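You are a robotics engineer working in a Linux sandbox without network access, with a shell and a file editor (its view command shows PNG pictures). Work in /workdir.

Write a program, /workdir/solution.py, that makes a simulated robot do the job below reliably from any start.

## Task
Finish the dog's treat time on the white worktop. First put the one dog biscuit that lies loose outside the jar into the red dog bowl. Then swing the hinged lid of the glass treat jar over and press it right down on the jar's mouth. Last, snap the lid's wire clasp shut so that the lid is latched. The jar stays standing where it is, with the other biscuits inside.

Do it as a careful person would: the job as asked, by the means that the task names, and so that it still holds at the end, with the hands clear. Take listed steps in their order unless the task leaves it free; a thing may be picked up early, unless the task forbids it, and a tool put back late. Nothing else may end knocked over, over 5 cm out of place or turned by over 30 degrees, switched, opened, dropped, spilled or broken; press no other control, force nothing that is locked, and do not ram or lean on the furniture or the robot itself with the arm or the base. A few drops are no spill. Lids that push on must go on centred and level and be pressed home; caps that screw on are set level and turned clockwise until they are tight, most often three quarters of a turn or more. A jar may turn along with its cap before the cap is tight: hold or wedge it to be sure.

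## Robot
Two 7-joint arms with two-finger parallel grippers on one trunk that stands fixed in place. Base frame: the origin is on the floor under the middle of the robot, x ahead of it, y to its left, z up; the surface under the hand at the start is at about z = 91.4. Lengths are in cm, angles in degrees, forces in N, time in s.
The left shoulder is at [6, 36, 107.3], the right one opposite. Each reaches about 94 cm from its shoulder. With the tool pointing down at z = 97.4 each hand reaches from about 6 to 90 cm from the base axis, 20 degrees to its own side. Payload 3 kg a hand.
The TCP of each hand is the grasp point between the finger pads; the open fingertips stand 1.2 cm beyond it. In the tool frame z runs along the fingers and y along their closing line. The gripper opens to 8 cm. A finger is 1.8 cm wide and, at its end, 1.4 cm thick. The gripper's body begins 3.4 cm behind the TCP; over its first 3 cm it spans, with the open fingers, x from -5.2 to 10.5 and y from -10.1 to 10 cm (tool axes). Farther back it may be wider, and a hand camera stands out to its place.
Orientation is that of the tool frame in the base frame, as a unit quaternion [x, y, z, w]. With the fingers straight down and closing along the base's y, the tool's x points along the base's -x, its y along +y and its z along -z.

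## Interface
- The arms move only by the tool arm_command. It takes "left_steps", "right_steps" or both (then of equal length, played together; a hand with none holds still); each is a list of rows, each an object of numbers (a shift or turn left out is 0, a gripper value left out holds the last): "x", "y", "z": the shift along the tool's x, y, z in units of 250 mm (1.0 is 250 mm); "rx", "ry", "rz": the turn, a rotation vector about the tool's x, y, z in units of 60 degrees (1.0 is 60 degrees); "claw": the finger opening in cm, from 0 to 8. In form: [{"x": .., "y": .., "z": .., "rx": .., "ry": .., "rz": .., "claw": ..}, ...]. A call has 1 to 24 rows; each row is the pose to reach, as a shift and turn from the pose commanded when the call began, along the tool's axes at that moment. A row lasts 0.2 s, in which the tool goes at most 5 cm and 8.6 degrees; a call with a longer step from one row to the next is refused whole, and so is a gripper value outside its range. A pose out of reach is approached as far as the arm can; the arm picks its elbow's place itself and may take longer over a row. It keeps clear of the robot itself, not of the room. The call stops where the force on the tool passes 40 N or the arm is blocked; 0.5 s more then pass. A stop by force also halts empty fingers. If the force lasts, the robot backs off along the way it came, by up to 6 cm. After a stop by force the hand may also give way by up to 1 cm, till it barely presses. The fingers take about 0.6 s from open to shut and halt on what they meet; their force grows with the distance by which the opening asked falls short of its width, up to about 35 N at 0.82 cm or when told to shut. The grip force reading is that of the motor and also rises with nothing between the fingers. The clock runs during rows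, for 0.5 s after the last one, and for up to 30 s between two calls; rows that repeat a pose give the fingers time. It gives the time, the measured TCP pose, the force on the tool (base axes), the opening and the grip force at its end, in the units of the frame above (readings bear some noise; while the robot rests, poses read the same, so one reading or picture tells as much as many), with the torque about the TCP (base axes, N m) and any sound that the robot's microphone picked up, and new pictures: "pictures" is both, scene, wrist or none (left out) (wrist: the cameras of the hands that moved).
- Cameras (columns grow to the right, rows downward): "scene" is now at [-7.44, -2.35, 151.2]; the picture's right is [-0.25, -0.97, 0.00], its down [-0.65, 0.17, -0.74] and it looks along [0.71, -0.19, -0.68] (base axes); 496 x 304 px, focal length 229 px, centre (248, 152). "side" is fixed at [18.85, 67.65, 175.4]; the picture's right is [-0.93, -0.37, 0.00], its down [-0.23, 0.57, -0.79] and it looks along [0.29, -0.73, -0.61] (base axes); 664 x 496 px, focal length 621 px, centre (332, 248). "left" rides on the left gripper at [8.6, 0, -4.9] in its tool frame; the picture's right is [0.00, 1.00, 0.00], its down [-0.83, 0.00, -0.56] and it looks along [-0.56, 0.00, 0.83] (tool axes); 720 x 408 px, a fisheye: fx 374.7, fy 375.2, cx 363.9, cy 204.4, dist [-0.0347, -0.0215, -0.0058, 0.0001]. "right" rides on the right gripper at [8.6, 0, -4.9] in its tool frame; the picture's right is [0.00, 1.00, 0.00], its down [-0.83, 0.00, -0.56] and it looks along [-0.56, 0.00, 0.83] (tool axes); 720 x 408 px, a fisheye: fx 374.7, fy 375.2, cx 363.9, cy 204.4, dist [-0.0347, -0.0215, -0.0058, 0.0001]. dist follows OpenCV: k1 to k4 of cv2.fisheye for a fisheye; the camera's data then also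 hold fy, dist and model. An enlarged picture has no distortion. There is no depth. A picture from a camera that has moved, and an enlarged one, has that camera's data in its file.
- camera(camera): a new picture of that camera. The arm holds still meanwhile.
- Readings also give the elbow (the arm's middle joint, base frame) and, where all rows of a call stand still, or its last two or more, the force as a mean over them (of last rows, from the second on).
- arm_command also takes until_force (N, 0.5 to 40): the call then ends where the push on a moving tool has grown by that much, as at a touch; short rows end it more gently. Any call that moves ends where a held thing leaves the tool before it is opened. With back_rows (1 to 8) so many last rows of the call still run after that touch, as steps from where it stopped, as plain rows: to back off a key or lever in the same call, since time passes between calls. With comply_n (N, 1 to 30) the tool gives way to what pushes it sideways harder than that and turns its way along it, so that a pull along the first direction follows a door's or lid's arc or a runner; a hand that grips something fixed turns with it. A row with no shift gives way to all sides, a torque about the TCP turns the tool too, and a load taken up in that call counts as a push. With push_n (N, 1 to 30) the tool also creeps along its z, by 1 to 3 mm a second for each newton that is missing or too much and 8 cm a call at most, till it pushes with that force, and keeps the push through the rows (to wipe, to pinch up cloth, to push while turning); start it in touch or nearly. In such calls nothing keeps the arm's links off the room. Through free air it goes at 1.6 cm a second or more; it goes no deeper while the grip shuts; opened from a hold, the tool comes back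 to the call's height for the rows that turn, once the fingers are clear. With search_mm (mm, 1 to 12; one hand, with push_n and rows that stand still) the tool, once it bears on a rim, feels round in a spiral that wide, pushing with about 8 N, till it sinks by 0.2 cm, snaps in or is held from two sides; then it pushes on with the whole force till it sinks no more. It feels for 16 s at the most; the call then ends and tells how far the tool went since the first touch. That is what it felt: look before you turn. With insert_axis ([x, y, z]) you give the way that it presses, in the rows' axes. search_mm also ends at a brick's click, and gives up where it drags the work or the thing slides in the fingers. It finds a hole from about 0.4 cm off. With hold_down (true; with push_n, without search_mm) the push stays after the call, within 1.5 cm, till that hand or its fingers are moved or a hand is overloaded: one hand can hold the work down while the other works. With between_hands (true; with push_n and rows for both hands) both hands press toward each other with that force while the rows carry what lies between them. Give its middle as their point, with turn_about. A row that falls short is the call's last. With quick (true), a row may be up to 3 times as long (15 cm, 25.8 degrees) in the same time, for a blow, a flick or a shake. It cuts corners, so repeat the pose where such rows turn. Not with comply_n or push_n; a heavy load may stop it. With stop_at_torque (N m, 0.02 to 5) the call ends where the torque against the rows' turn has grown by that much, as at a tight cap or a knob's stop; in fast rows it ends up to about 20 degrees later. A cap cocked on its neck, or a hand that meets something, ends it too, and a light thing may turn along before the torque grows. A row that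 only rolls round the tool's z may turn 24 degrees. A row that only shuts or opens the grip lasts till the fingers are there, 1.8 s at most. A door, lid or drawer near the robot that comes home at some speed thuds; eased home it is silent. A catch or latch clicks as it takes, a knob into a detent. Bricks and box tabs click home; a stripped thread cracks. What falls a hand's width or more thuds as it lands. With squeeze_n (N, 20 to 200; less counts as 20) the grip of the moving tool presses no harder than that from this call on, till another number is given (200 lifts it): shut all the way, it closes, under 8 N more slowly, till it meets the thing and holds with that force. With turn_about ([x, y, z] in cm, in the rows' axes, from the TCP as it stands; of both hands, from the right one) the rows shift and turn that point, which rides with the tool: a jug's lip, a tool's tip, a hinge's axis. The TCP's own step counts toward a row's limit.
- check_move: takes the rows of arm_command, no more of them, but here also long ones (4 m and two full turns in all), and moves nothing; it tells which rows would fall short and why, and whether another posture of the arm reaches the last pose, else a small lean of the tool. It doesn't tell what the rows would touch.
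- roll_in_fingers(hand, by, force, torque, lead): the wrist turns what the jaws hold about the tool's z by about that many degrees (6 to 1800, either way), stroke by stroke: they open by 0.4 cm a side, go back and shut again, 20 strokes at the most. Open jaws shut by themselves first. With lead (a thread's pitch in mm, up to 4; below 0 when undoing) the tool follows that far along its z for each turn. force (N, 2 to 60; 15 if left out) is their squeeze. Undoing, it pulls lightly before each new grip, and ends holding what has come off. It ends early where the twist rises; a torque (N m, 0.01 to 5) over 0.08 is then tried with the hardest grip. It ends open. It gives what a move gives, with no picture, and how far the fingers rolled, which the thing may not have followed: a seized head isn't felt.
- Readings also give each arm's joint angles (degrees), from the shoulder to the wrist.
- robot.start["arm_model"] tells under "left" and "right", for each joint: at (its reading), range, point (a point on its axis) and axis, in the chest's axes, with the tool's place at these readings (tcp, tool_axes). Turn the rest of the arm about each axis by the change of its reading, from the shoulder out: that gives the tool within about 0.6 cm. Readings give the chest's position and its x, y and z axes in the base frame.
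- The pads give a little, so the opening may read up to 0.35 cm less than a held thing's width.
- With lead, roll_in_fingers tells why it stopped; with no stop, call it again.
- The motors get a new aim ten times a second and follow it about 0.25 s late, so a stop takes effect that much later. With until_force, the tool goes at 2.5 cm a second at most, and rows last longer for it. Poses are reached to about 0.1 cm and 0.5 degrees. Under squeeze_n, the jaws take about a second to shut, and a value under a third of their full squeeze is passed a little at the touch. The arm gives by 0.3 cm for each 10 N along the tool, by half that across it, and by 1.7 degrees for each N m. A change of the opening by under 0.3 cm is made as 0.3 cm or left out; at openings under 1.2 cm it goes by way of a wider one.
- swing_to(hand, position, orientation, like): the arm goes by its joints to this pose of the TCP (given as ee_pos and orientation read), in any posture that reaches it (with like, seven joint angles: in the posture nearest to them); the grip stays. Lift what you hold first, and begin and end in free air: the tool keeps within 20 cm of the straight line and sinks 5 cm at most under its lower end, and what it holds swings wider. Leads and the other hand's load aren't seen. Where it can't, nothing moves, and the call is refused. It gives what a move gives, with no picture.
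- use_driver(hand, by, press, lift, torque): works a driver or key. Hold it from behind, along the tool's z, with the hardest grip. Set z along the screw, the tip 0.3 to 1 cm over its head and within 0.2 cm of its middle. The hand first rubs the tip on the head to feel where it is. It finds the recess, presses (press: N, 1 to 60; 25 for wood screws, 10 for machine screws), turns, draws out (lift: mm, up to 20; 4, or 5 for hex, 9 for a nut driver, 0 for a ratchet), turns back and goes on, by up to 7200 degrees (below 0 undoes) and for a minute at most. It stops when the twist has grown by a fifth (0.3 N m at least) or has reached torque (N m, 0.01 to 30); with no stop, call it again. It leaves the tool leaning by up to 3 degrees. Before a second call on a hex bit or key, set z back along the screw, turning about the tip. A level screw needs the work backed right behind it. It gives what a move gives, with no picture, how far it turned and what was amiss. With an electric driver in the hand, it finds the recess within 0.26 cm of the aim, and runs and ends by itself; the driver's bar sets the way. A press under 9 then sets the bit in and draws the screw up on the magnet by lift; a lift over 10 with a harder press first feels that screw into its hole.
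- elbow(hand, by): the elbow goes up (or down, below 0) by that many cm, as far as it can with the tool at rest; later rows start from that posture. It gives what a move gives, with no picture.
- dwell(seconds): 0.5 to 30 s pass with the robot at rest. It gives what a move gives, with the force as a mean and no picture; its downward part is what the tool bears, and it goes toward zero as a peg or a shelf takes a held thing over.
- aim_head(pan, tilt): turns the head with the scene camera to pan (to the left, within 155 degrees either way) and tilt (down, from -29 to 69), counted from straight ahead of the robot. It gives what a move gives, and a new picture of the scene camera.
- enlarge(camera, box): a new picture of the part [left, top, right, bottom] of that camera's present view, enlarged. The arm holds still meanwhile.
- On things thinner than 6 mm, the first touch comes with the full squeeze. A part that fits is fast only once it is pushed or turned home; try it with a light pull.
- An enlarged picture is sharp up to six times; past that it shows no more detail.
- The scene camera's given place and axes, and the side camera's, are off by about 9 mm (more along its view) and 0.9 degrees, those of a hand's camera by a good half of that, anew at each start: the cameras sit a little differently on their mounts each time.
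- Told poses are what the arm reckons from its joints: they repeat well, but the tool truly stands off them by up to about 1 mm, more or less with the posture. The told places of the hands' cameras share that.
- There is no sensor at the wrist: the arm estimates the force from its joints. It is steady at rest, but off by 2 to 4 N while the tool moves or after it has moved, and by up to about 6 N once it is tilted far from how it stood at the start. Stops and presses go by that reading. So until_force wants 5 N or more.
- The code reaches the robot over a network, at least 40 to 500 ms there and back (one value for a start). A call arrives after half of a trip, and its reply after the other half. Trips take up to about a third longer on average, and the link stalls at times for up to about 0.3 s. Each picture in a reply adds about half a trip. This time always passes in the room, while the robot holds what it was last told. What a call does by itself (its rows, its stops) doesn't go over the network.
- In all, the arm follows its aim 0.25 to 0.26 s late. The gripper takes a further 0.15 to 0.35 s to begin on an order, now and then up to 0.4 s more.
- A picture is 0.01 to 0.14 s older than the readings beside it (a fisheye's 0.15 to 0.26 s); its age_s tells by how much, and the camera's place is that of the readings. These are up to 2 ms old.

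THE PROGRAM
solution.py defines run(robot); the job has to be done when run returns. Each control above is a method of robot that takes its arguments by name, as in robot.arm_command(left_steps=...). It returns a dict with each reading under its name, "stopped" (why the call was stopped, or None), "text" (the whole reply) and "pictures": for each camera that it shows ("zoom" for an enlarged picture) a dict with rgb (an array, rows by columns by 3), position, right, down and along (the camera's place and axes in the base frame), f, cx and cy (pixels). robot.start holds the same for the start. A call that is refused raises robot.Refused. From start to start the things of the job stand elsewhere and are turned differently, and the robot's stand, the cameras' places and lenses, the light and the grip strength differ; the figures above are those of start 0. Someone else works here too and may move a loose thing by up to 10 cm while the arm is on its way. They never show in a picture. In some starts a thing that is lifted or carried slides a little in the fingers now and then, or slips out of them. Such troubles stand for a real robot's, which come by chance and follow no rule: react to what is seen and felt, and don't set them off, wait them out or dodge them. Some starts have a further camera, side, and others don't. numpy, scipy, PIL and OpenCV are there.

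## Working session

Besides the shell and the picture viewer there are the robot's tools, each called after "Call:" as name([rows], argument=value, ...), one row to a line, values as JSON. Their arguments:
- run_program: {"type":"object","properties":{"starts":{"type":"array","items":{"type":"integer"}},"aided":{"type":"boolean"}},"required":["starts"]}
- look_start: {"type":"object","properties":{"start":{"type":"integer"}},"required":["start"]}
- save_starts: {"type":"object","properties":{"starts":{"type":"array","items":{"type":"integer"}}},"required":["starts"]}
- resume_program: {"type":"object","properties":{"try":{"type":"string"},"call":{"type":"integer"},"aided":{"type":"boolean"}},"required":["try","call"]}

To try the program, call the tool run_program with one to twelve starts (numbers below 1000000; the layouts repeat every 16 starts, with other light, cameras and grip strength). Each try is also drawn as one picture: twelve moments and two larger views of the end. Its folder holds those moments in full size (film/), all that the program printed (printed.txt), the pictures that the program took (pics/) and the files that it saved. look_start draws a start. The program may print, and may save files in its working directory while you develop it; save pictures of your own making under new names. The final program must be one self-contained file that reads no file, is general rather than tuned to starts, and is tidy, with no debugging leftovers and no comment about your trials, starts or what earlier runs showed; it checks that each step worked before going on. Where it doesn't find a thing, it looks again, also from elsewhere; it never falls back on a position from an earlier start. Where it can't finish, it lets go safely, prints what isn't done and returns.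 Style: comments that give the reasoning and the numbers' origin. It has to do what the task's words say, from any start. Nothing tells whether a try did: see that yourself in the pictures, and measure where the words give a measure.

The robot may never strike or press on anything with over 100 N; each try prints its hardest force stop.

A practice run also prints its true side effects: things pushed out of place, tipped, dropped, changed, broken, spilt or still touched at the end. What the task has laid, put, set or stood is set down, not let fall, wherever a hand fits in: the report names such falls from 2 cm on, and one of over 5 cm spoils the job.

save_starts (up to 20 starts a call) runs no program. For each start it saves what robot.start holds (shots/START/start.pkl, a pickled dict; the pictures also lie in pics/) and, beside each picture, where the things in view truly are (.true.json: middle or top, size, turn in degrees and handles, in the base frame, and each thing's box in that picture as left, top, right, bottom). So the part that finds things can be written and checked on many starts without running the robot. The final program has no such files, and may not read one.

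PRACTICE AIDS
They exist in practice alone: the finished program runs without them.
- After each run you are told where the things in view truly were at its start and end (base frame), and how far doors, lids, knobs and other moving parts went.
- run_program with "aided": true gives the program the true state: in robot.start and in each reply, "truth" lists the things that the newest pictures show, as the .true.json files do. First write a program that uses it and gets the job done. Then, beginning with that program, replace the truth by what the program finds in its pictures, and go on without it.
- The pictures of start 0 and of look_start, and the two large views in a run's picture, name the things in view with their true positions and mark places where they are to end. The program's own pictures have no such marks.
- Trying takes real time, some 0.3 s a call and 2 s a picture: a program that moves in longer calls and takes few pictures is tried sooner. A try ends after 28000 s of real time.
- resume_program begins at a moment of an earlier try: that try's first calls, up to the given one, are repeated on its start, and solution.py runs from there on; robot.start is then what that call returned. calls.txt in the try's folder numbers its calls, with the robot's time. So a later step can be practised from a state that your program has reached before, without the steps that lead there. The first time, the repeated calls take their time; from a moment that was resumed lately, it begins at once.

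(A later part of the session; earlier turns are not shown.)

View /workdir/pics/m_scene0.png

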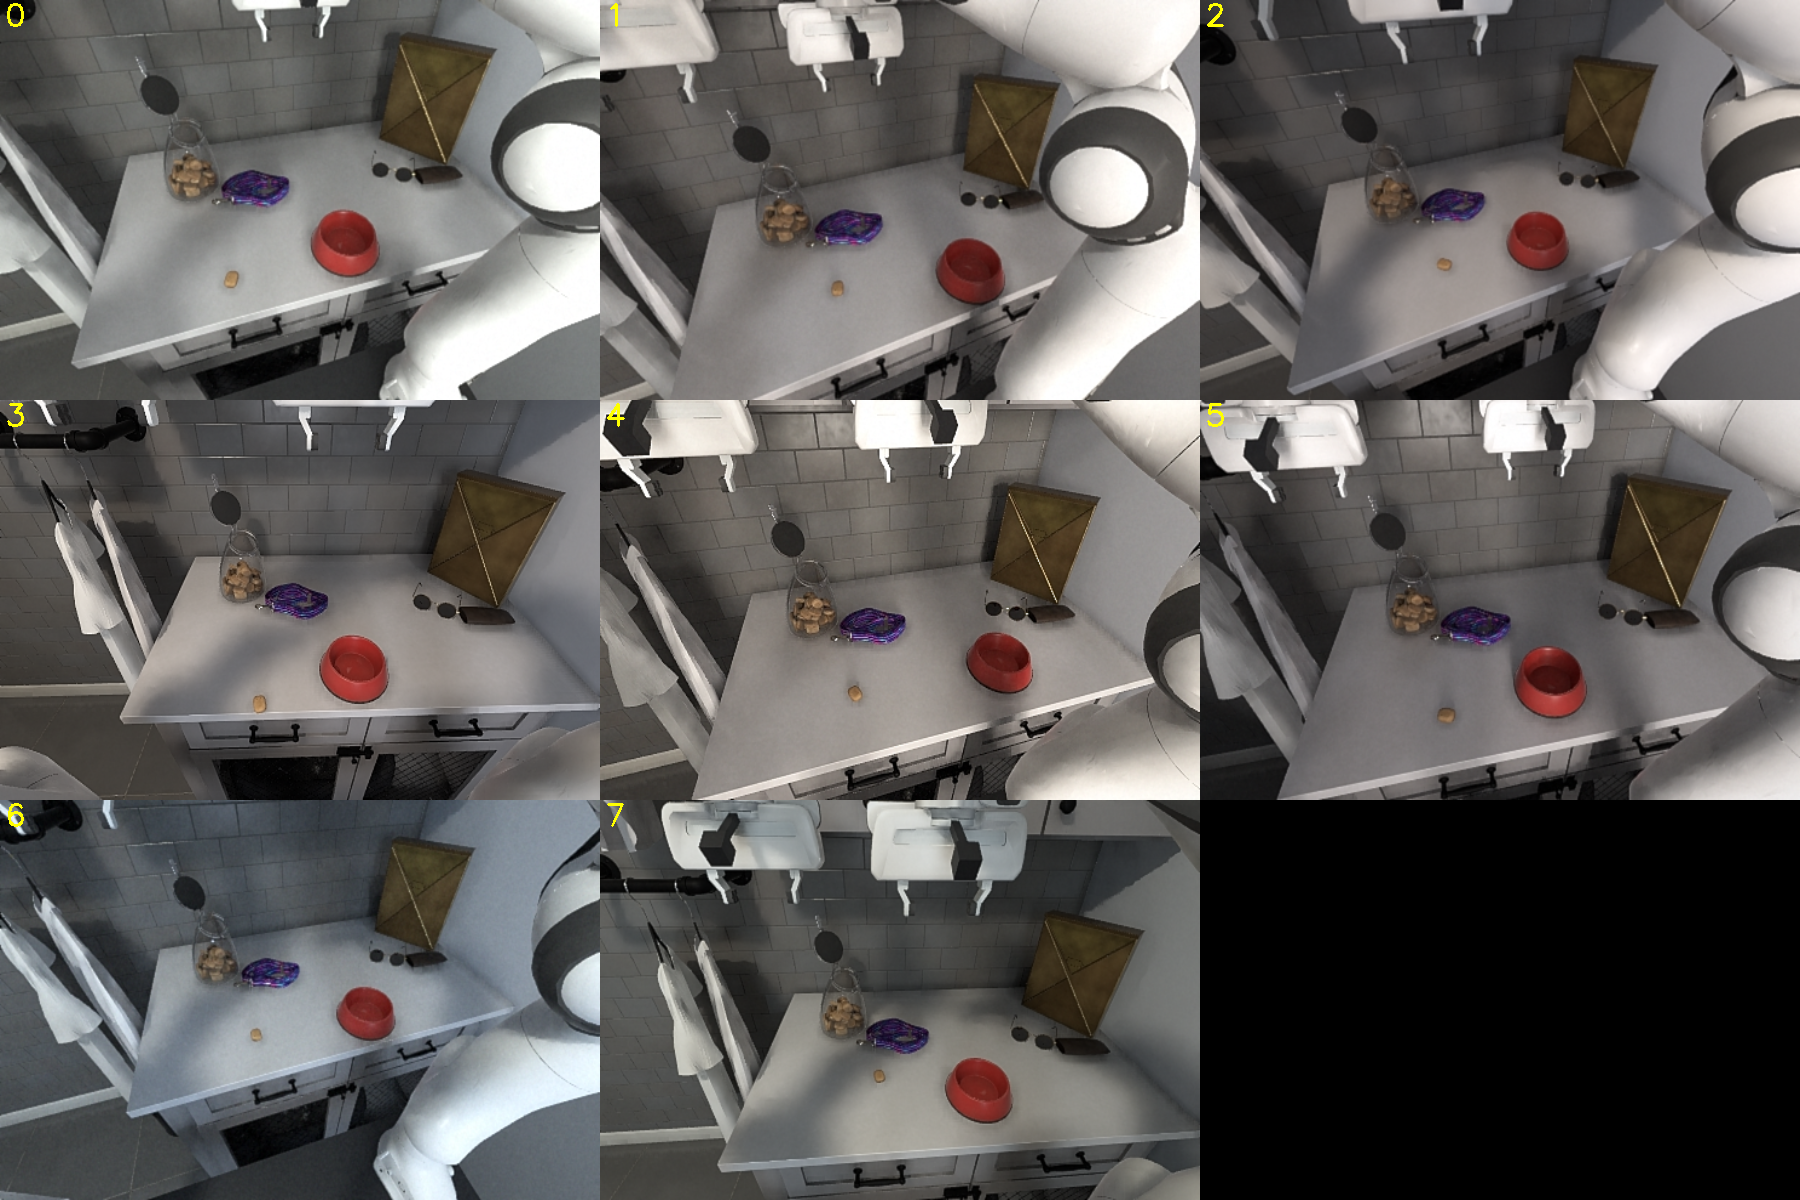

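View /workdir/pics/m_scene1.png

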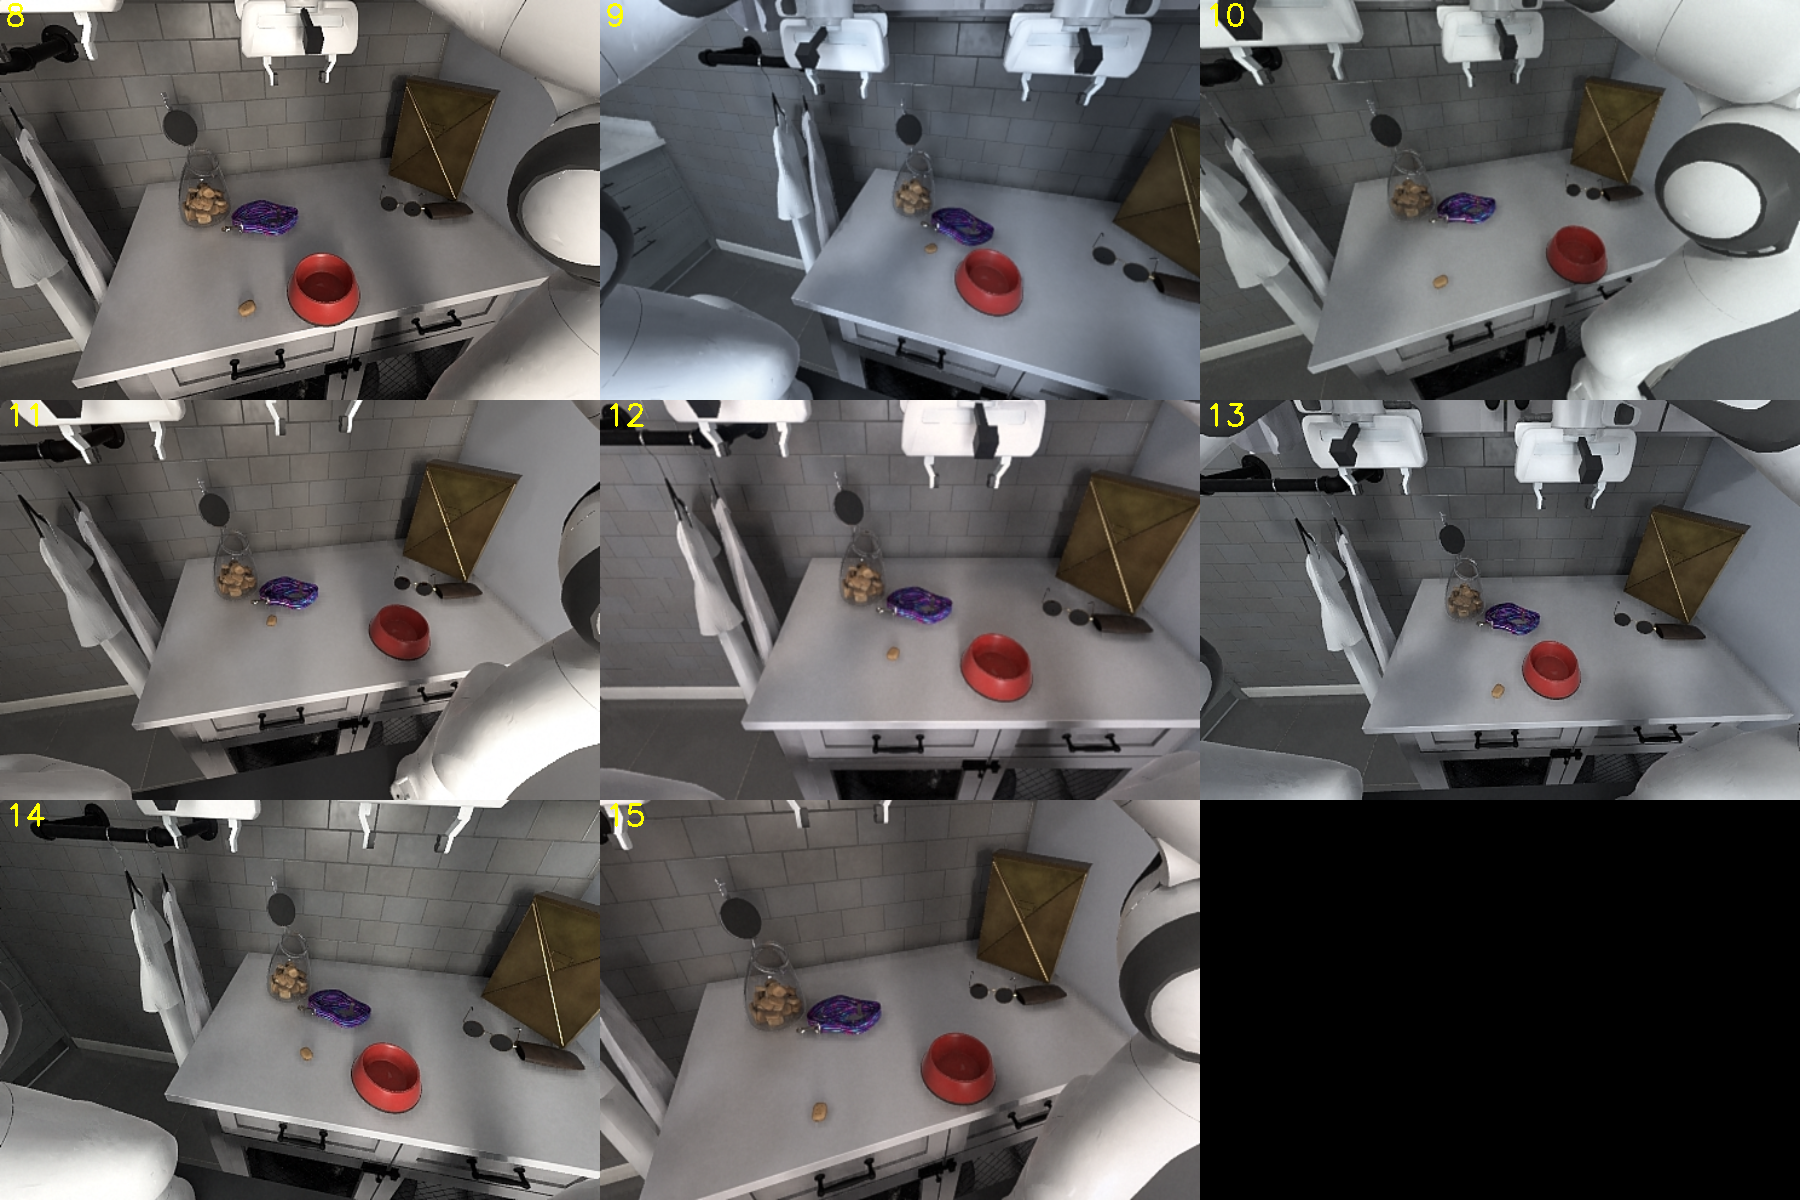

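```bash
cd /workdir; cat > solution.py <<'EOF'
import numpy as np
from scipy.spatial.transform import Rotation as Rot
def run(robot):
    r=robot.enlarge(camera='side',box=[40,195,220,330])
    print(r['text']); print({k:v for k,v in r['pictures']['zoom'].items() if k!='rgb'}, r['pictures']['zoom']['rgb'].shape)
    r=robot.enlarge(camera='side',box=[40,200,140,275])
    r=robot.enlarge(camera='side',box=[120,245,220,320])
    r=robot.enlarge(camera='scene',box=[95,35,195,125])
    print({k:v for k,v in r['pictures']['zoom'].items() if k!='rgb'}, r['pictures']['zoom']['rgb'].shape)
    r=robot.enlarge(camera='left',box=[260,260,420,408])
    print({k:v for k,v in r['pictures']['zoom'].items() if k!='rgb'}, r['pictures']['zoom']['rgb'].shape)
    r=robot.aim_head(pan=15,tilt=10)
    print(r['text'])
    r=robot.check_move(left_steps=[dict(x=-1.0,z=0.5)])
    print(r)
    r=robot.arm_command(left_steps=[dict(x=-0.1,z=0.1)],pictures='both')
    print({k:v for k,v in r.items() if k!='pictures'})
EOF
```

```text
(no output)
```

Call:
run_program(starts=[0], aided=true)

```text
start 0: the program ran to its end; ended at 4 s after 8 calls; force stops 0; side effects: none; picture: runs/002_start0/film.png
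truly, at the start (base frame, cm): spare dog biscuit middle [33.9, 3.7, 92.0], turned 159.0 degrees; dog food bowl middle [36.1, -27.5, 94.1], turned 161.0 degrees; treat jar lid middle [74.8, 15.5, 119.1], turned to 150.0 degrees (shut 0.0, open 150.0); jar clasp middle [77.4, 18.0, 126.3], turned to 75.0 degrees (shut 0.0, open 75.0)
truly, at the end (base frame, cm): spare dog biscuit middle [33.9, 3.7, 92.0], turned 159.0 degrees; dog food bowl middle [36.1, -27.5, 94.1], turned 161.0 degrees; treat jar lid middle [74.8, 15.5, 119.1], turned to 150.0 degrees (shut 0.0, open 150.0); jar clasp middle [77.4, 18.0, 126.3], turned to 75.0 degrees (shut 0.0, open 75.0); laundry pod tub middle [75.0, -2.0, 158.6], turned -86.0 degrees
truly, parts that move: treat jar lid turns from 0 (shut) to 150 (open) degrees: 150 at the start, 150 to 150 on the way, 150 at the end; jar clasp turns from 0 (shut) to 75 (open) degrees: 75 at the start, 75 to 75 on the way, 75 at the end
: 3.6\nleft_ee_pos: [30.38, 18.66, 146.51]\nleft_orientation: [0.0, 1.0, 0.0, -0.002]\nleft_contact_force: [-2.5, 0.3, 0.2]\nleft_torque: [-0.06, -0.32, 0.0]\nleft_width: 7.99\nleft_gripper_force: 0.0\nleft_joint angles: [19.9, -26.5, 8.2, 82.7, 4.5, 123.6, 29.7]\nleft_elbow: [-0.8, 37.22, 139.2]\nright_ee_pos: [45.99, -15.41, 139.18]\nright_orientation: [0.0, 1.0, 0.0, 0.0]\nright_contact_force: [-0.3, 0.0, 0.1]\nright_torque: [-0.04, 0.03, -0.09]\nright_width: 7.99\nright_gripper_force: 0.0\nright_joint angles: [17.2, -10.5, 8.3, 81.9, 1.6, 108.5, 25.9]\nright_elbow: [7.8, -34.19, 139.89]\nleft joints allow a turn about the tool's z of: [310.0, -170.0]\nchest position: [-0.05, -0.0, 107.29]\nchest axes: [[1.0, 0.0, 0.0003], [0.0, 1.0, 0.0], [-0.0003, 0.0, 1.0]]\nhead pan, tilt: [15.1, 10.1]", 'clock':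 3.6, 'left_ee_pos': [30.38, 18.66, 146.51], 'left_orientation': [0.0, 1.0, 0.0, -0.002], 'left_contact_force': [-2.5, 0.3, 0.2], 'left_torque': [-0.06, -0.32, 0.0], 'left_width': 7.99, 'left_gripper_force': 0.0, 'left_joint angles': [19.9, -26.5, 8.2, 82.7, 4.5, 123.6, 29.7], 'left_elbow': [-0.8, 37.22, 139.2], 'right_ee_pos': [45.99, -15.41, 139.18], 'right_orientation': [0.0, 1.0, 0.0, 0.0], 'right_contact_force': [-0.3, 0.0, 0.1], 'right_torque': [-0.04, 0.03, -0.09], 'right_width': 7.99, 'right_gripper_force': 0.0, 'right_joint angles': [17.2, -10.5, 8.3, 81.9, 1.6, 108.5, 25.9], 'right_elbow': [7.8, -34.19, 139.89], "left joints allow a turn about the tool's z of": [310.0, -170.0], 'chest position': [-0.05, -0.0, 107.29], 'chest axes': [[1.0, 0.0, 0.0003], [0.0, 1.0, 0.0], [-0.0003, 0.0, 1.0]], 'head pan, tilt': [15.1, 10.1], 'truth': [{'name': 'spare dog biscuit', 'centre': [33.9, 3.7, 92.0], 'size': [4.1, 3.1, 1.3], 'yaw': 159.0, 'tilt': 0, 'foot_top_z': [91.4, 92.7]}, {'name': 'dog food bowl', 'centre': [36.1, -27.5, 94.1], 'size': [19.0, 18.5, 5.5], 'yaw': 161.0, 'tilt': 0, 'foot_top_z': [91.4, 96.9]}, {'name': 'treat jar lid', 'centre': [74.8, 15.5, 119.1], 'handles': [[76.9, 17.5, 123.2]], 'moves': 'turns', 'axis': [-0.69, 0.72, 0.0], 'pivot': [72.2, 13.0, 114.9], 'now': 150.0, 'shut_open': [0.0, 150.0]}, {'name': 'jar clasp', 'centre': [77.4, 18.0, 126.3], 'handles': [[77.9, 18.5, 127.5]], 'moves': 'turns', 'axis': [-0.69, 0.72, 0.0], 'pivot': [76.8, 17.5, 124.1], 'now': 75.0, 'shut_open': [0.0, 75.0]}, {'name': 'laundry pod tub', 'centre': [75.0, -2.0, 158.6], 'size': [17.1, 10.4, 11.5], 'yaw': -86.0, 'tilt': 0, 'foot_top_z': [152.8, 164.3]}]}
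```

```bash
cd /workdir; ls -R runs/002_start0 | head -60; cat runs/002_start0/calls.txt; head -c 5000 runs/002_start0/printed.txt
```

```text
runs/002_start0:
calls.txt
film
film.png
pics
printed.txt
solution.py

runs/002_start0/film:
00_0s.png
01_0s.png
02_3s.png
03_3s.png
04_3s.png
05_3s.png
06_4s.png
07_4s.png
08_4s.png
09_4s.png
10_4s.png
11_4s.png

runs/002_start0/pics:
000_left.json
000_left.png
000_right.json
000_right.png
000_scene.json
000_scene.png
000_side.json
000_side.png
001_zoom.json
001_zoom.png
002_zoom.json
002_zoom.png
003_zoom.json
003_zoom.png
004_zoom.json
004_zoom.png
005_zoom.json
005_zoom.png
006_scene.json
006_scene.png
008_left.json
008_left.png
008_scene.json
008_scene.png
1 0.1 s enlarge
2 0.3 s enlarge
3 0.5 s enlarge
4 0.8 s enlarge
5 0.9 s enlarge
6 2.5 s aim_head
7 2.8 s check_move
8 3.6 s arm_command
3.67 times; it has an f, cx and cy of its own
{'position': array([ 18.85,  67.65, 175.4 ]), 'right': array([-0.9281, -0.3723,  0.    ]), 'down': array([-0.2284,  0.5693, -0.7898]), 'along': array([ 0.294 , -0.733 , -0.6134]), 'f': 2280.1, 'cx': 1074.2, 'cy': 194.7, 'age_s': 0.095} (496, 664, 3)
{'position': array([ -7.44,  -2.35, 151.2 ]), 'right': array([-0.2541, -0.9672,  0.    ]), 'down': array([-0.6532,  0.1716, -0.7375]), 'along': array([ 0.7133, -0.1874, -0.6753]), 'f': 773.7, 'cx': 595.9, 'cy': 395.2, 'age_s': 0.084} (304, 496, 3)
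{'position': array([ 19.38,  18.69, 153.8 ]), 'right': array([4.0e-04, 1.0e+00, 1.5e-03]), 'down': array([ 0.827 , -0.0011,  0.5623]), 'along': array([ 0.5623,  0.001 , -0.827 ]), 'f': 1453.2, 'cx': 471.8, 'cy': -210.5, 'age_s': 0.189} (720, 720, 3)
clock: 2.5
left_ee_pos: [27.96, 18.66, 149.04]
left_orientation: [0.0, 1.0, 0.0, 0.0]
left_contact_force: [-0.2, 0.1, -0.1]
left_torque: [0.01, -0.01, 0.0]
left_width: 7.99
left_gripper_force: 0.2
left_joint angles: [20.2, -25.5, 9.2, 76.4, 5.1, 128.7, 31.6]
left_elbow: [-0.29, 36.91, 139.3]
right_ee_pos: [46.03, -15.41, 139.18]
right_orientation: [0.0, 1.0, 0.0, 0.0]
right_contact_force: [0.0, 0.0, 0.0]
right_torque: [0.0, 0.0, -0.01]
right_width: 7.99
right_gripper_force: 0.1
right_joint angles: [17.2, -10.5, 8.3, 81.9, 1.6, 108.5, 25.9]
right_elbow: [7.8, -34.19, 139.89]
chest position: [-0.02, -0.0, 107.29]
chest axes: [[1.0, 0.0, 0.0], [0.0, 1.0, 0.0], [0.0, 0.0, 1.0]]
head pan, tilt: [15.1, 10.1]
{'stopped': None, 'text': 'every row is in reach', 'every row is in reach': '', 'truth': [{'name': 'spare dog biscuit', 'centre': [33.9, 3.7, 92.0], 'size': [4.1, 3.1, 1.3], 'yaw': 159.0, 'tilt': 0, 'foot_top_z': [91.4, 92.7]}, {'name': 'dog food bowl', 'centre': [36.1, -27.5, 94.1], 'size': [19.0, 18.5, 5.5], 'yaw': 161.0, 'tilt': 0, 'foot_top_z': [91.4, 96.9]}, {'name': 'treat jar lid', 'centre': [74.8, 15.5, 119.1], 'handles': [[76.9, 17.5, 123.2]], 'moves': 'turns', 'axis': [-0.69, 0.72, 0.0], 'pivot': [72.2, 13.0, 114.9], 'now': 150.0, 'shut_open': [0.0, 150.0]}, {'name': 'jar clasp', 'centre': [77.4, 18.0, 126.3], 'handles': [[77.9, 18.5, 127.5]], 'moves': 'turns', 'axis': [-0.69, 0.72, 0.0], 'pivot': [76.8, 17.5, 124.1], 'now': 75.0, 'shut_open': [0.0, 75.0]}, {'name': 'laundry pod tub', 'centre': [75.0, -2.0, 158.6], 'size':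 [17.1, 10.4, 11.5], 'yaw': -86.0, 'tilt': 0, 'foot_top_z': [152.8, 164.3]}], 'pictures': {}}
{'stopped': None, 'text': "clock: 3.6\nleft_ee_pos: [30.38, 18.66, 146.51]\nleft_orientation: [0.0, 1.0, 0.0, -0.002]\nleft_contact_force: [-2.5, 0.3, 0.2]\nleft_torque: [-0.06, -0.32, 0.0]\nleft_width: 7.99\nleft_gripper_force: 0.0\nleft_joint angles: [19.9, -26.5, 8.2, 82.7, 4.5, 123.6, 29.7]\nleft_elbow: [-0.8, 37.22, 139.2]\nright_ee_pos: [45.99, -15.41, 139.18]\nright_orientation: [0.0, 1.0, 0.0, 0.0]\nright_contact_force: [-0.3, 0.0, 0.1]\nright_torque: [-0.04, 0.03, -0.09]\nright_width: 7.99\nright_gripper_force: 0.0\nright_joint angles: [17.2, -10.5, 8.3, 81.9, 1.6, 108.5, 25.9]\nright_elbow: [7.8, -34.19, 139.89]\nleft joints allow a turn about the tool's z of: [310.0, -170.0]\nchest position: [-0.05, -0.0, 107.29]\nchest axes: [[1.0, 0.0, 0.0003], [0.0, 1.0, 0.0], [-0.0003, 0.0, 1.0]]\nhead pan, tilt: [15.1, 10.1]", 'clock': 3.6, 'left_ee_pos': [30.38, 18.66, 146.51], 'left_orientation': [0.0, 1.0, 0.0, -0.002], 'left_contact_force': [-2.5, 0.3, 0.2], 'left_torque': [-0.06, -0.32, 0.0], 'left_width': 7.99, 'left_gripper_force': 0.0, 'left_joint angles': [19.9, -26.5, 8.2, 82.7, 4.5, 123.6, 29.7], 'left_elbow': [-0.8, 37.22, 139.2], 'right_ee_pos': [45.99, -15.41, 139.18], 'right_orientation': [0.0, 1.0, 0.0, 0.0], 'right_contact_force': [-0.3, 0.0, 0.1], 'right_torque': [-0.04, 0.03, -0.09], 'right_width': 7.99, 'right_gripper_force': 0.0, 'right_joint angles': [17.2, -10.5, 8.3, 81.9, 1.6, 108.5, 25.9], 'right_elbow': [7.8, -34.19, 139.89], "left joints allow a turn about the tool's z of": [310.0, -170.0], 'chest position': [-0.05, -0.0, 107.29], 'chest axes': [[1.0, 0.0, 0.0003], [0.0, 1.0, 0.0], [-0.0003, 0.0, 1.0]], 'head pan, tilt': [15.1, 10.1], 'truth': [{'name':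 'spare dog biscuit', 'centre': [33.9, 3.7, 92.0], 'size': [4.1, 3.1, 1.3], 'yaw': 159.0, 'tilt': 0, 'foot_top_z': [91.4, 92.7]}, {'name': 'dog food bowl', 'centre': [36.1, -27.5, 94.1], 'size': [19.0, 18.5, 5.5], 'yaw': 161.0, 'tilt': 0, 'foot_top_z': [91.4, 96.9]}, {'name': 'treat jar lid', 'centre': [74.8, 15.5, 119.1], 'handles': [[76.9, 17.5, 123.2]], 'moves': 'turns', 'axis': [-0.69, 0.72, 0.0], 'pivot': [72.2, 13.0, 114.9], 'now': 150.0, 'shut_open': [0.0, 150.0]}, {'name': 'jar clasp', 'centre': [77.4, 18.0, 126.3], 'handles': [[77.9, 18.5, 127.5]], 'moves': 'turns', 'axis': [-0.69, 0.72, 0.0], 'pivot': [76.8, 17.5, 124.1], 'now': 75.0, 'shut_open': [0.0, 75.0]}, {'name': 'laundry pod tub', 'centre': [75.0, -2.0, 158.6], 'size': [17.1, 10.4, 11.5], 'yaw': -86.0, 'tilt': 0, 'foot_top_z': [152.8, 164.3]}]}
```

View /workdir/runs/002_start0/pics/001_zoom.png

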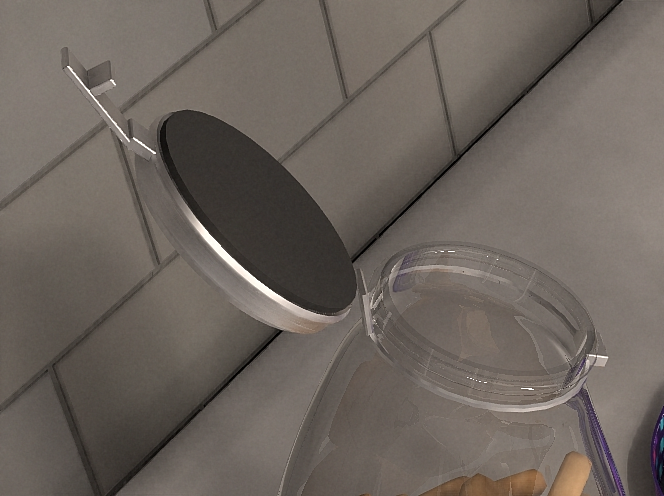

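View /workdir/runs/002_start0/pics/002_zoom.png

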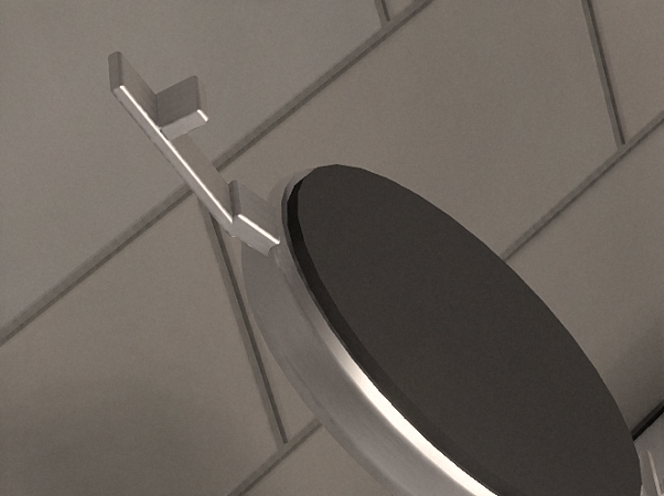

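View /workdir/runs/002_start0/pics/005_zoom.png

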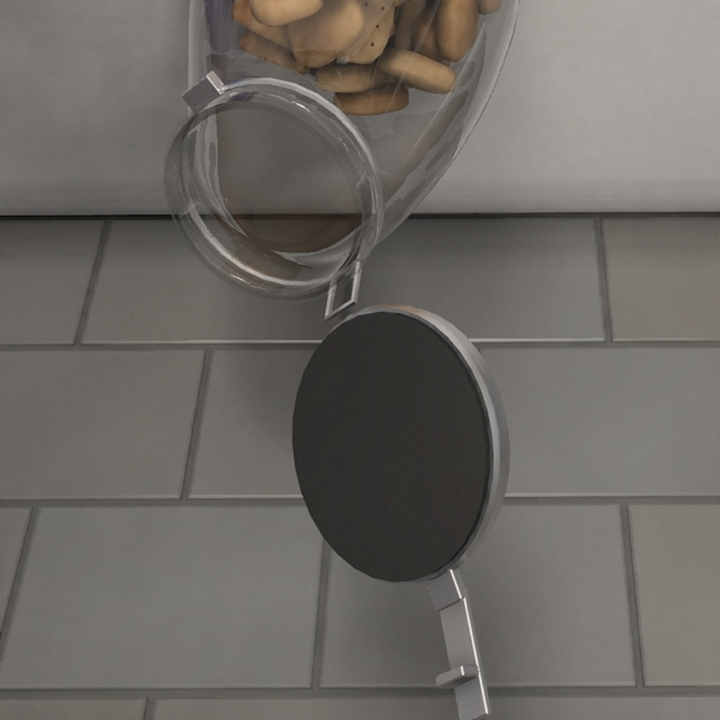

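View /workdir/runs/002_start0/pics/006_scene.png

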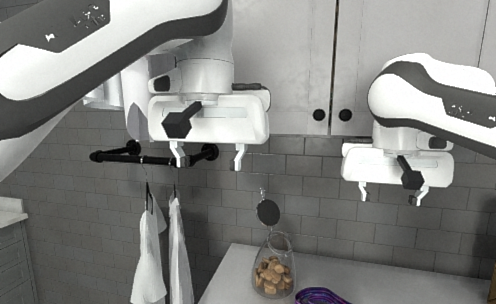

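View /workdir/runs/002_start0/film.png

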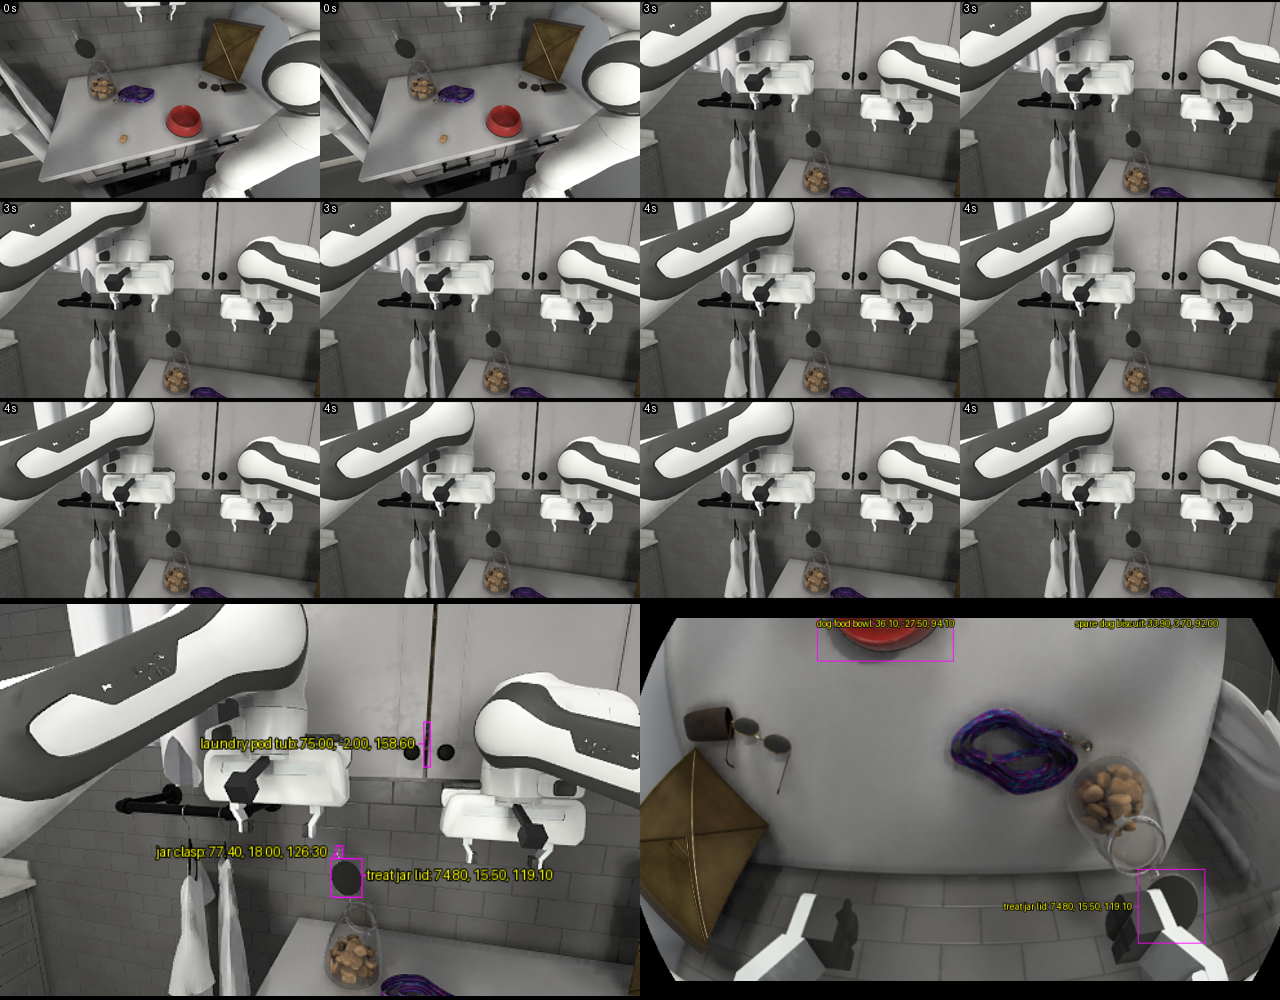

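```bash
cd /workdir; mkdir -p dev; cat > dev/cam.py <<'EOF'
import json,numpy as np,cv2
def load(p):
    c=json.load(open(p.replace('.png','.json')))
    for k in('position','right','down','along','dist'):
        if k in c: c[k]=np.array(c[k],float)
    c['rgb']=cv2.imread(p)[:,:,::-1].copy()
    return c
def ray(c,u,v):
    x=(np.asarray(u,float)-c['cx'])/c['f']; y=(np.asarray(v,float)-c['cy'])/c.get('fy',c['f'])
    if c.get('model')=='fisheye':
        rd=np.maximum(np.hypot(x,y),1e-9); th=rd.copy(); k=c['dist']
        for _ in range(12): th=rd/(1+k[0]*th**2+k[1]*th**4+k[2]*th**6+k[3]*th**8)
        d=np.stack([x/rd*np.sin(th),y/rd*np.sin(th),np.cos(th)],-1)
    else: d=np.stack([x,y,np.ones_like(x)],-1)
    d=d@np.array([c['right'],c['down'],c['along']])
    return d/np.linalg.norm(d,axis=-1,keepdims=True)
def proj(c,P):
    q=(np.asarray(P,float)-c['position'])@np.array([c['right'],c['down'],c['along']]).T
    if c.get('model')=='fisheye':
        r=np.maximum(np.hypot(q[...,0],q[...,1]),1e-9); th=np.arctan2(r,q[...,2]); k=c['dist']
        s=th*(1+k[0]*th**2+k[1]*th**4+k[2]*th**6+k[3]*th**8)/r
    else: s=1/q[...,2]
    return np.stack([c['cx']+c['f']*q[...,0]*s,c['cy']+c.get('fy',c['f'])*q[...,1]*s],-1)
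def onplane(c,u,v,axis,val):
    d=ray(c,u,v); t=(val-c['position'][axis])/d[...,axis]; return c['position']+d*np.asarray(t)[...,None]
def tri(obs):
    A=np.zeros((3,3));b=np.zeros(3)
    for c,u,v in obs:
        d=ray(c,u,v); M=np.eye(3)-np.outer(d,d); A+=M; b+=M@c['position']
    P=np.linalg.solve(A,b)
    return P.round(2),[round(float(np.linalg.norm(np.cross(P-c['position'],ray(c,u,v)))),2) for c,u,v in obs]
EOF
cd dev; python3 -c "
from cam import *
R='../runs/002_start0/pics/'
sc=load(R+'000_scene.png'); sd=load(R+'000_side.png'); L=load(R+'000_left.png'); Rr=load(R+'000_right.png'); s2=load(R+'006_scene.png')
z1=load(R+'001_zoom.png'); z5=load(R+'005_zoom.png')
print('back edge',onplane(L,436,307,2,91.4),onplane(L,300,308,2,91.4),onplane(Rr,370,287,2,91.4),onplane(z5,600,212,2,91.4))
print('front left corner',onplane(L,472,13,2,91.4),onplane(sc,60,274,2,91.4))
print('right wall',onplane(sd,527,163,2,91.4))
print('lug',tri([(z1,607,357),(z5,200,88)]))
print('hinge',tri([(z1,365,285),(z5,340,312)]))
print('clasp tip',tri([(z1,66,57),(z5,472,716)]))
print('clasp piv',tri([(z1,132,132),(z5,452,604)]))
print('gasket c',tri([(z1,258,212),(z5,392,446)]))
print('mouth c',tri([(z1,488,310),(z5,268,198)]))
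print('cab corner',tri([(sd,15,130),(s2,268,134)]))
for x in (45,50,55,60): print(x,onplane(s2,300,134,0,x),onplane(sd,15,130,0,x),onplane(sd,235,10,0,x))
print('rail',onplane(s2,215,152,0,82),onplane(s2,133,148,0,82))
"; cd ..; python3 -c "
import cv2
im=cv2.imread('runs/002_start0/pics/008_scene.png'); cv2.imwrite('pics/a.png',cv2.resize(im,None,fx=2.5,fy=2.5,interpolation=cv2.INTER_CUBIC))"
```

```text
back edge [94.1768084  37.55068378 91.4       ] [94.37885346  2.09601378 91.4       ] [ 93.79693567 -14.00593066  91.4       ] [94.89137878 27.05212528 91.4       ]
front left corner [23.44014021 36.74053734 91.4       ] [24.70943626 36.7057156  91.4       ]
right wall [ 24.44679335 -86.63395157  91.4       ]
lug (array([ 64.8 ,   7.13, 109.64]), [0.0, 0.0])
hinge (array([ 71.34,  13.2 , 116.2 ]), [0.15, 0.15])
clasp tip (array([ 77.27,  18.63, 129.13]), [0.22, 0.22])
clasp piv (array([ 76.04,  17.9 , 125.7 ]), [0.17, 0.17])
gasket c (array([ 73.55,  15.47, 120.87]), [0.22, 0.22])
mouth c (array([ 68.05,  10.07, 113.23]), [0.33, 0.33])
cab corner (array([ 77.71,  19.34, 145.38]), [3.65, 3.65])
45 [ 45.           4.78236148 152.08723516] [ 45.          46.66946324 160.47274782] [ 45.          23.30301994 159.98211925]
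50 [ 50.           4.98079552 151.61147214] [ 50.          42.65788833 157.6185887 ] [ 50.          14.82367384 157.03414971]
55 [ 55.           5.17922957 151.13570912] [ 55.          38.64631343 154.76442958] [ 55.           6.34432775 154.08618016]
60 [ 60.           5.37766361 150.6599461 ] [ 60.          34.63473852 151.91027047] [ 60.          -2.13501834 151.13821061]
rail [ 82.          40.93164597 140.08533454] [ 82.          82.24188552 140.07866242]
```

View /workdir/pics/a.png

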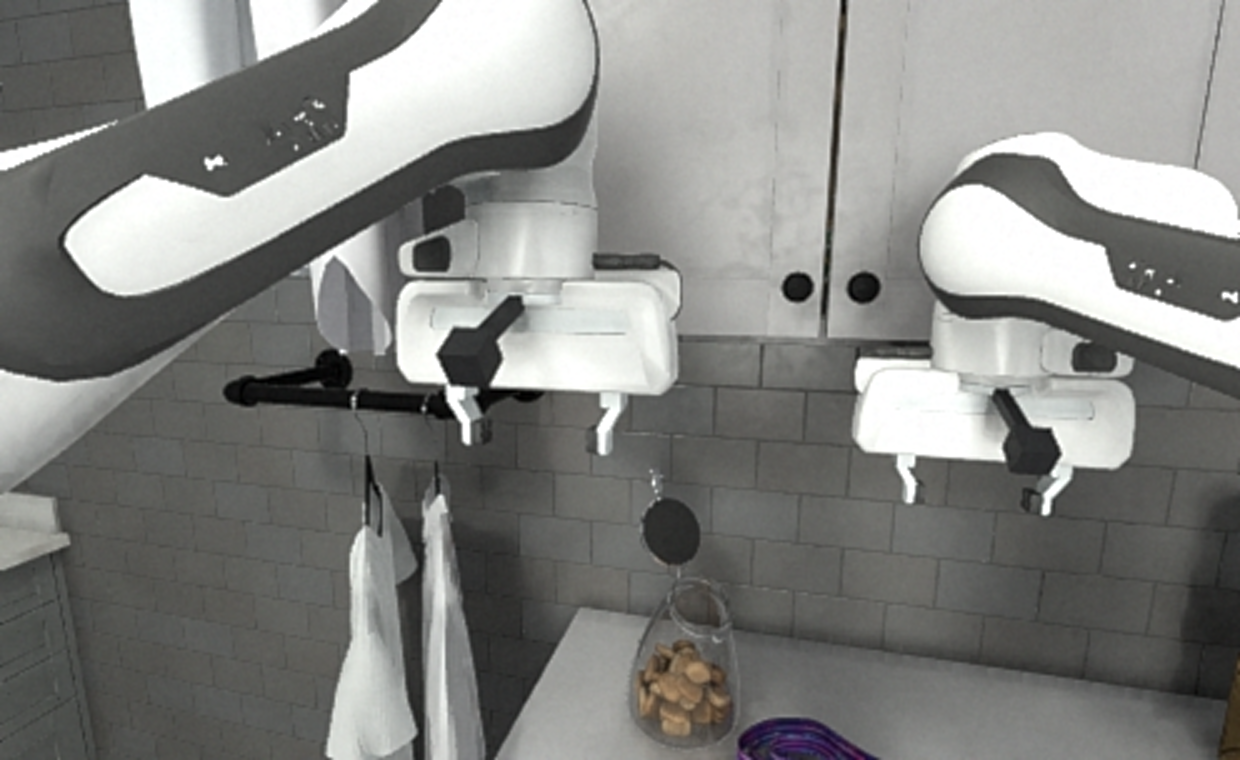

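```bash
cd /workdir; cat > dev/lib.py <<'EOF'
import numpy as np, cv2, pickle
from scipy.spatial.transform import Rotation as Rot
UP=np.array([0,0,1.])
def orient(heading,pitch,roll=0):
    h,p=np.radians([heading,pitch])
    z=np.array([np.cos(p)*np.cos(h),np.cos(p)*np.sin(h),-np.sin(p)]); y=np.array([-np.sin(h),np.cos(h),0])
    return Rot.from_matrix(np.c_[np.cross(y,z),y,z])*Rot.from_euler('z',roll,degrees=True)
class B:
    def __init__(s,robot):
        s.r=robot; s.last=robot.start
    def pose(s,h): return np.array(s.last[h+'_ee_pos']),Rot.from_quat(s.last[h+'_orientation'])
    def show(s,h,tag=''):
        l=s.last
        extra=[x for x in l['text'].split('\n') if not x.startswith(('clock','left','right','chest','head'))]
        print(tag,'t',l['clock'],h,l[h+'_ee_pos'],'F',l[h+'_contact_force'],'w',l[h+'_width'],'q',l[h+'_joint angles'],'stop',l['stopped'],extra)
    def path(s,h,poses,step=3.5,turn=7.5,claw=None,**kw):
        p,R=s.pose(h); dense=[]
        for q,Q in poses:
            q=np.array(q,float); rv=(R.inv()*Q).as_rotvec()
            n=max(1,int(np.ceil(max(np.linalg.norm(q-p)/step,np.degrees(np.linalg.norm(rv))/turn))))
            dense+=[(p+(q-p)*i/n,R*Rot.from_rotvec(rv*i/n)) for i in range(1,n+1)]
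            p,R=q,Q
        for k in range(0,len(dense),24):
            p,R=s.pose(h); rows=[]
            for q,Q in dense[k:k+24]:
                d=R.inv().apply(q-p)/25; rv=(R.inv()*Q).as_rotvec(degrees=True)/60
                row=dict(zip(('x','y','z','rx','ry','rz'),map(float,(*d,*rv))))
                if claw is not None: row['claw']=claw
                rows.append(row)
            s.last=s.r.arm_command(**{h+'_steps':rows},**kw)
            if s.last['stopped']: break
        return s.last
    def go(s,h,p,R,**kw): return s.path(h,[(p,R)],**kw)
    def claw(s,h,w,**kw):
        s.last=s.r.arm_command(**{h+'_steps':[dict(claw=w)]},**kw); return s.last
    def truth(s,name,rep=None):
        for t in (rep or s.last).get('truth',[]):
            if t['name']==name: return t
def proj(c,P):
    q=(np.asarray(P,float)-c['position'])@np.array([c['right'],c['down'],c['along']]).T
    if c.get('model')=='fisheye':
        r=np.maximum(np.hypot(q[...,0],q[...,1]),1e-9); th=np.arctan2(r,q[...,2]); k=c['dist']
        s=th*(1+k[0]*th**2+k[1]*th**4+k[2]*th**6+k[3]*th**8)/r
    else: s=1/q[...,2]
    return np.stack([c['cx']+c['f']*q[...,0]*s,c['cy']+c.get('fy',c['f'])*q[...,1]*s],-1)
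def zoom(robot,cam,c,P,half):
    u,v=proj(c,P); hh,ww=c['rgb'].shape[:2]; r=half*c['f']/np.linalg.norm(P-c['position'])
    return robot.enlarge(camera=cam,box=[int(max(0,u-r*1.3)),int(max(0,v-r)),int(min(ww,u+r*1.3)),int(min(hh,v+r))])
EOF
cat > dev/e1.py <<'EOF'
def run(robot):
    b=B(robot)
    lid=b.truth('treat jar lid'); H=np.array(lid['pivot']); a=np.array(lid['axis']); a/=np.linalg.norm(a); u=np.cross(UP,a)
    print(H,a,u)
    b.go('left',[40,25,135],orient(10,75),pictures='wrist'); b.show('left')
    b.go('left',[42,15,130],orient(35,60),pictures='wrist'); b.show('left')
    b.go('left',H+a*20+u*8+UP*8,orient(-40,45),pictures='wrist'); b.show('left')
    b.go('left',H+a*15+u*2+UP*5,orient(-46,34),pictures='wrist'); b.show('left')
    c=b.last['pictures']['left']
    zoom(robot,'left',c,H+UP*2+u*1,13)
    zoom(robot,'left',c,H-UP*4+u*6,6)
    zoom(robot,'left',c,H+UP*7-u*5,7)
    robot.camera(camera='side')
    b.go('right',H+u*20+UP*4,orient(44,45),pictures='wrist'); b.show('right')
    c=b.last['pictures']['right']
    zoom(robot,'right',c,H+UP*2+u*1,13)
    robot.camera(camera='side')
    robot.aim_head(pan=20,tilt=25)
EOF
cat dev/lib.py dev/e1.py > solution.py
```

```text
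(no output)
```

Call:
run_program(starts=[0], aided=true)

```text
start 0: the program ran to its end; ended at 13 s after 12 calls; force stops 0; side effects: none; picture: runs/003_start0/film.png
truly, at the start (base frame, cm): spare dog biscuit middle [33.9, 3.7, 92.0], turned 159.0 degrees; dog food bowl middle [36.1, -27.5, 94.1], turned 161.0 degrees; treat jar lid middle [74.8, 15.5, 119.1], turned to 150.0 degrees (shut 0.0, open 150.0); jar clasp middle [77.4, 18.0, 126.3], turned to 75.0 degrees (shut 0.0, open 75.0)
truly, at the end (base frame, cm): spare dog biscuit middle [33.9, 3.7, 92.0], turned 159.0 degrees; dog food bowl middle [36.1, -27.5, 94.1], turned 161.0 degrees; treat jar lid middle [74.8, 15.5, 119.1], turned to 150.0 degrees (shut 0.0, open 150.0); jar clasp middle [77.4, 18.0, 126.3], turned to 75.0 degrees (shut 0.0, open 75.0); dog biscuit middle [66.6, 9.7, 102.1], turned -39.0 degrees; dog biscuit middle [66.6, 13.6, 99.1], turned -129.0 degrees; dog biscuit middle [66.1, 10.9, 99.8], turned 82.0 degrees; dog biscuit middle [69.6, 11.4, 100.7], turned -50.0 degrees; dog biscuit middle [70.7, 13.0, 99.3], turned 159.0 degrees; dog biscuit middle [69.2, 15.1, 97.6], turned -115.0 degrees; dog biscuit middle [68.3, 15.5, 96.8], turned 20.0 degrees; dog biscuit middle [67.4, 11.0, 97.9], turned 161.0 degrees; dog biscuit middle [69.1, 7.0, 96.9], turned -28.0 degrees; glass treat jar middle [71.7, 12.5, 102.8], turned -136.0 degrees; dog biscuit middle [65.7, 12.9, 95.9], turned -109.0 degrees; dog biscuit middle [66.9, 16.1, 95.1], turned -31.0 degrees
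truly, parts that move: treat jar lid turns from 0 (shut) to 150 (open) degrees: 150 at the start, 150 to 150 on the way, 150 at the end; jar clasp turns from 0 (shut) to 75 (open) degrees: 75 at the start, 75 to 75 on the way, 75 at the end
[ 72.2  13.  114.9] [-0.69190536  0.72198821  0.        ] [-0.72198821 -0.69190536  0.        ]
 t 1.8 left [39.98, 24.99, 134.97] F [0.8, 0.9, 0.9] w 7.99 q [15.3, -38.8, 4.0, 116.9, -4.3, 89.0, 28.2] stop None []
 t 3.3 left [42.05, 14.96, 130.0] F [-0.5, 1.3, 2.0] w 7.99 q [5.5, -34.9, 26.6, 120.9, -12.8, 78.1, 66.3] stop None []
 t 6.2 left [52.63, 21.82, 122.91] F [-1.3, -0.6, 2.0] w 7.99 q [46.9, -37.9, -29.6, 143.7, -0.7, 28.0, -24.1] stop None []
 t 7.7 left [60.41, 22.5, 119.9] F [-1.3, 0.5, 2.8] w 7.99 q [72.2, -34.3, -55.9, 139.0, 10.1, 12.9, -46.2] stop None []
 t 11.2 right [57.75, -0.73, 118.89] F [-0.6, 0.2, 0.3] w 7.99 q [30.8, -6.7, 4.2, 125.9, 22.8, 17.5, -28.1] stop None []
```

```bash
cd /workdir; ls runs/003_start0/pics; cat runs/003_start0/calls.txt
```

```text
000_left.json
000_left.png
000_right.json
000_right.png
000_scene.json
000_scene.png
000_side.json
000_side.png
001_left.json
001_left.png
002_left.json
002_left.png
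003_left.json
003_left.png
005_left.json
005_left.png
006_zoom.json
006_zoom.png
007_zoom.json
007_zoom.png
008_zoom.json
008_zoom.png
009_side.json
009_side.png
010_right.json
010_right.png
011_zoom.json
011_zoom.png
013_side.json
013_side.png
014_scene.json
014_scene.png
1 1.8 s arm_command
2 3.3 s arm_command
3 6.2 s arm_command
4 7.7 s arm_command
5 7.9 s enlarge
6 8.1 s enlarge
7 8.3 s enlarge
8 8.5 s camera
9 11.2 s arm_command
10 11.4 s enlarge
11 11.6 s camera
12 13.2 s aim_head
```

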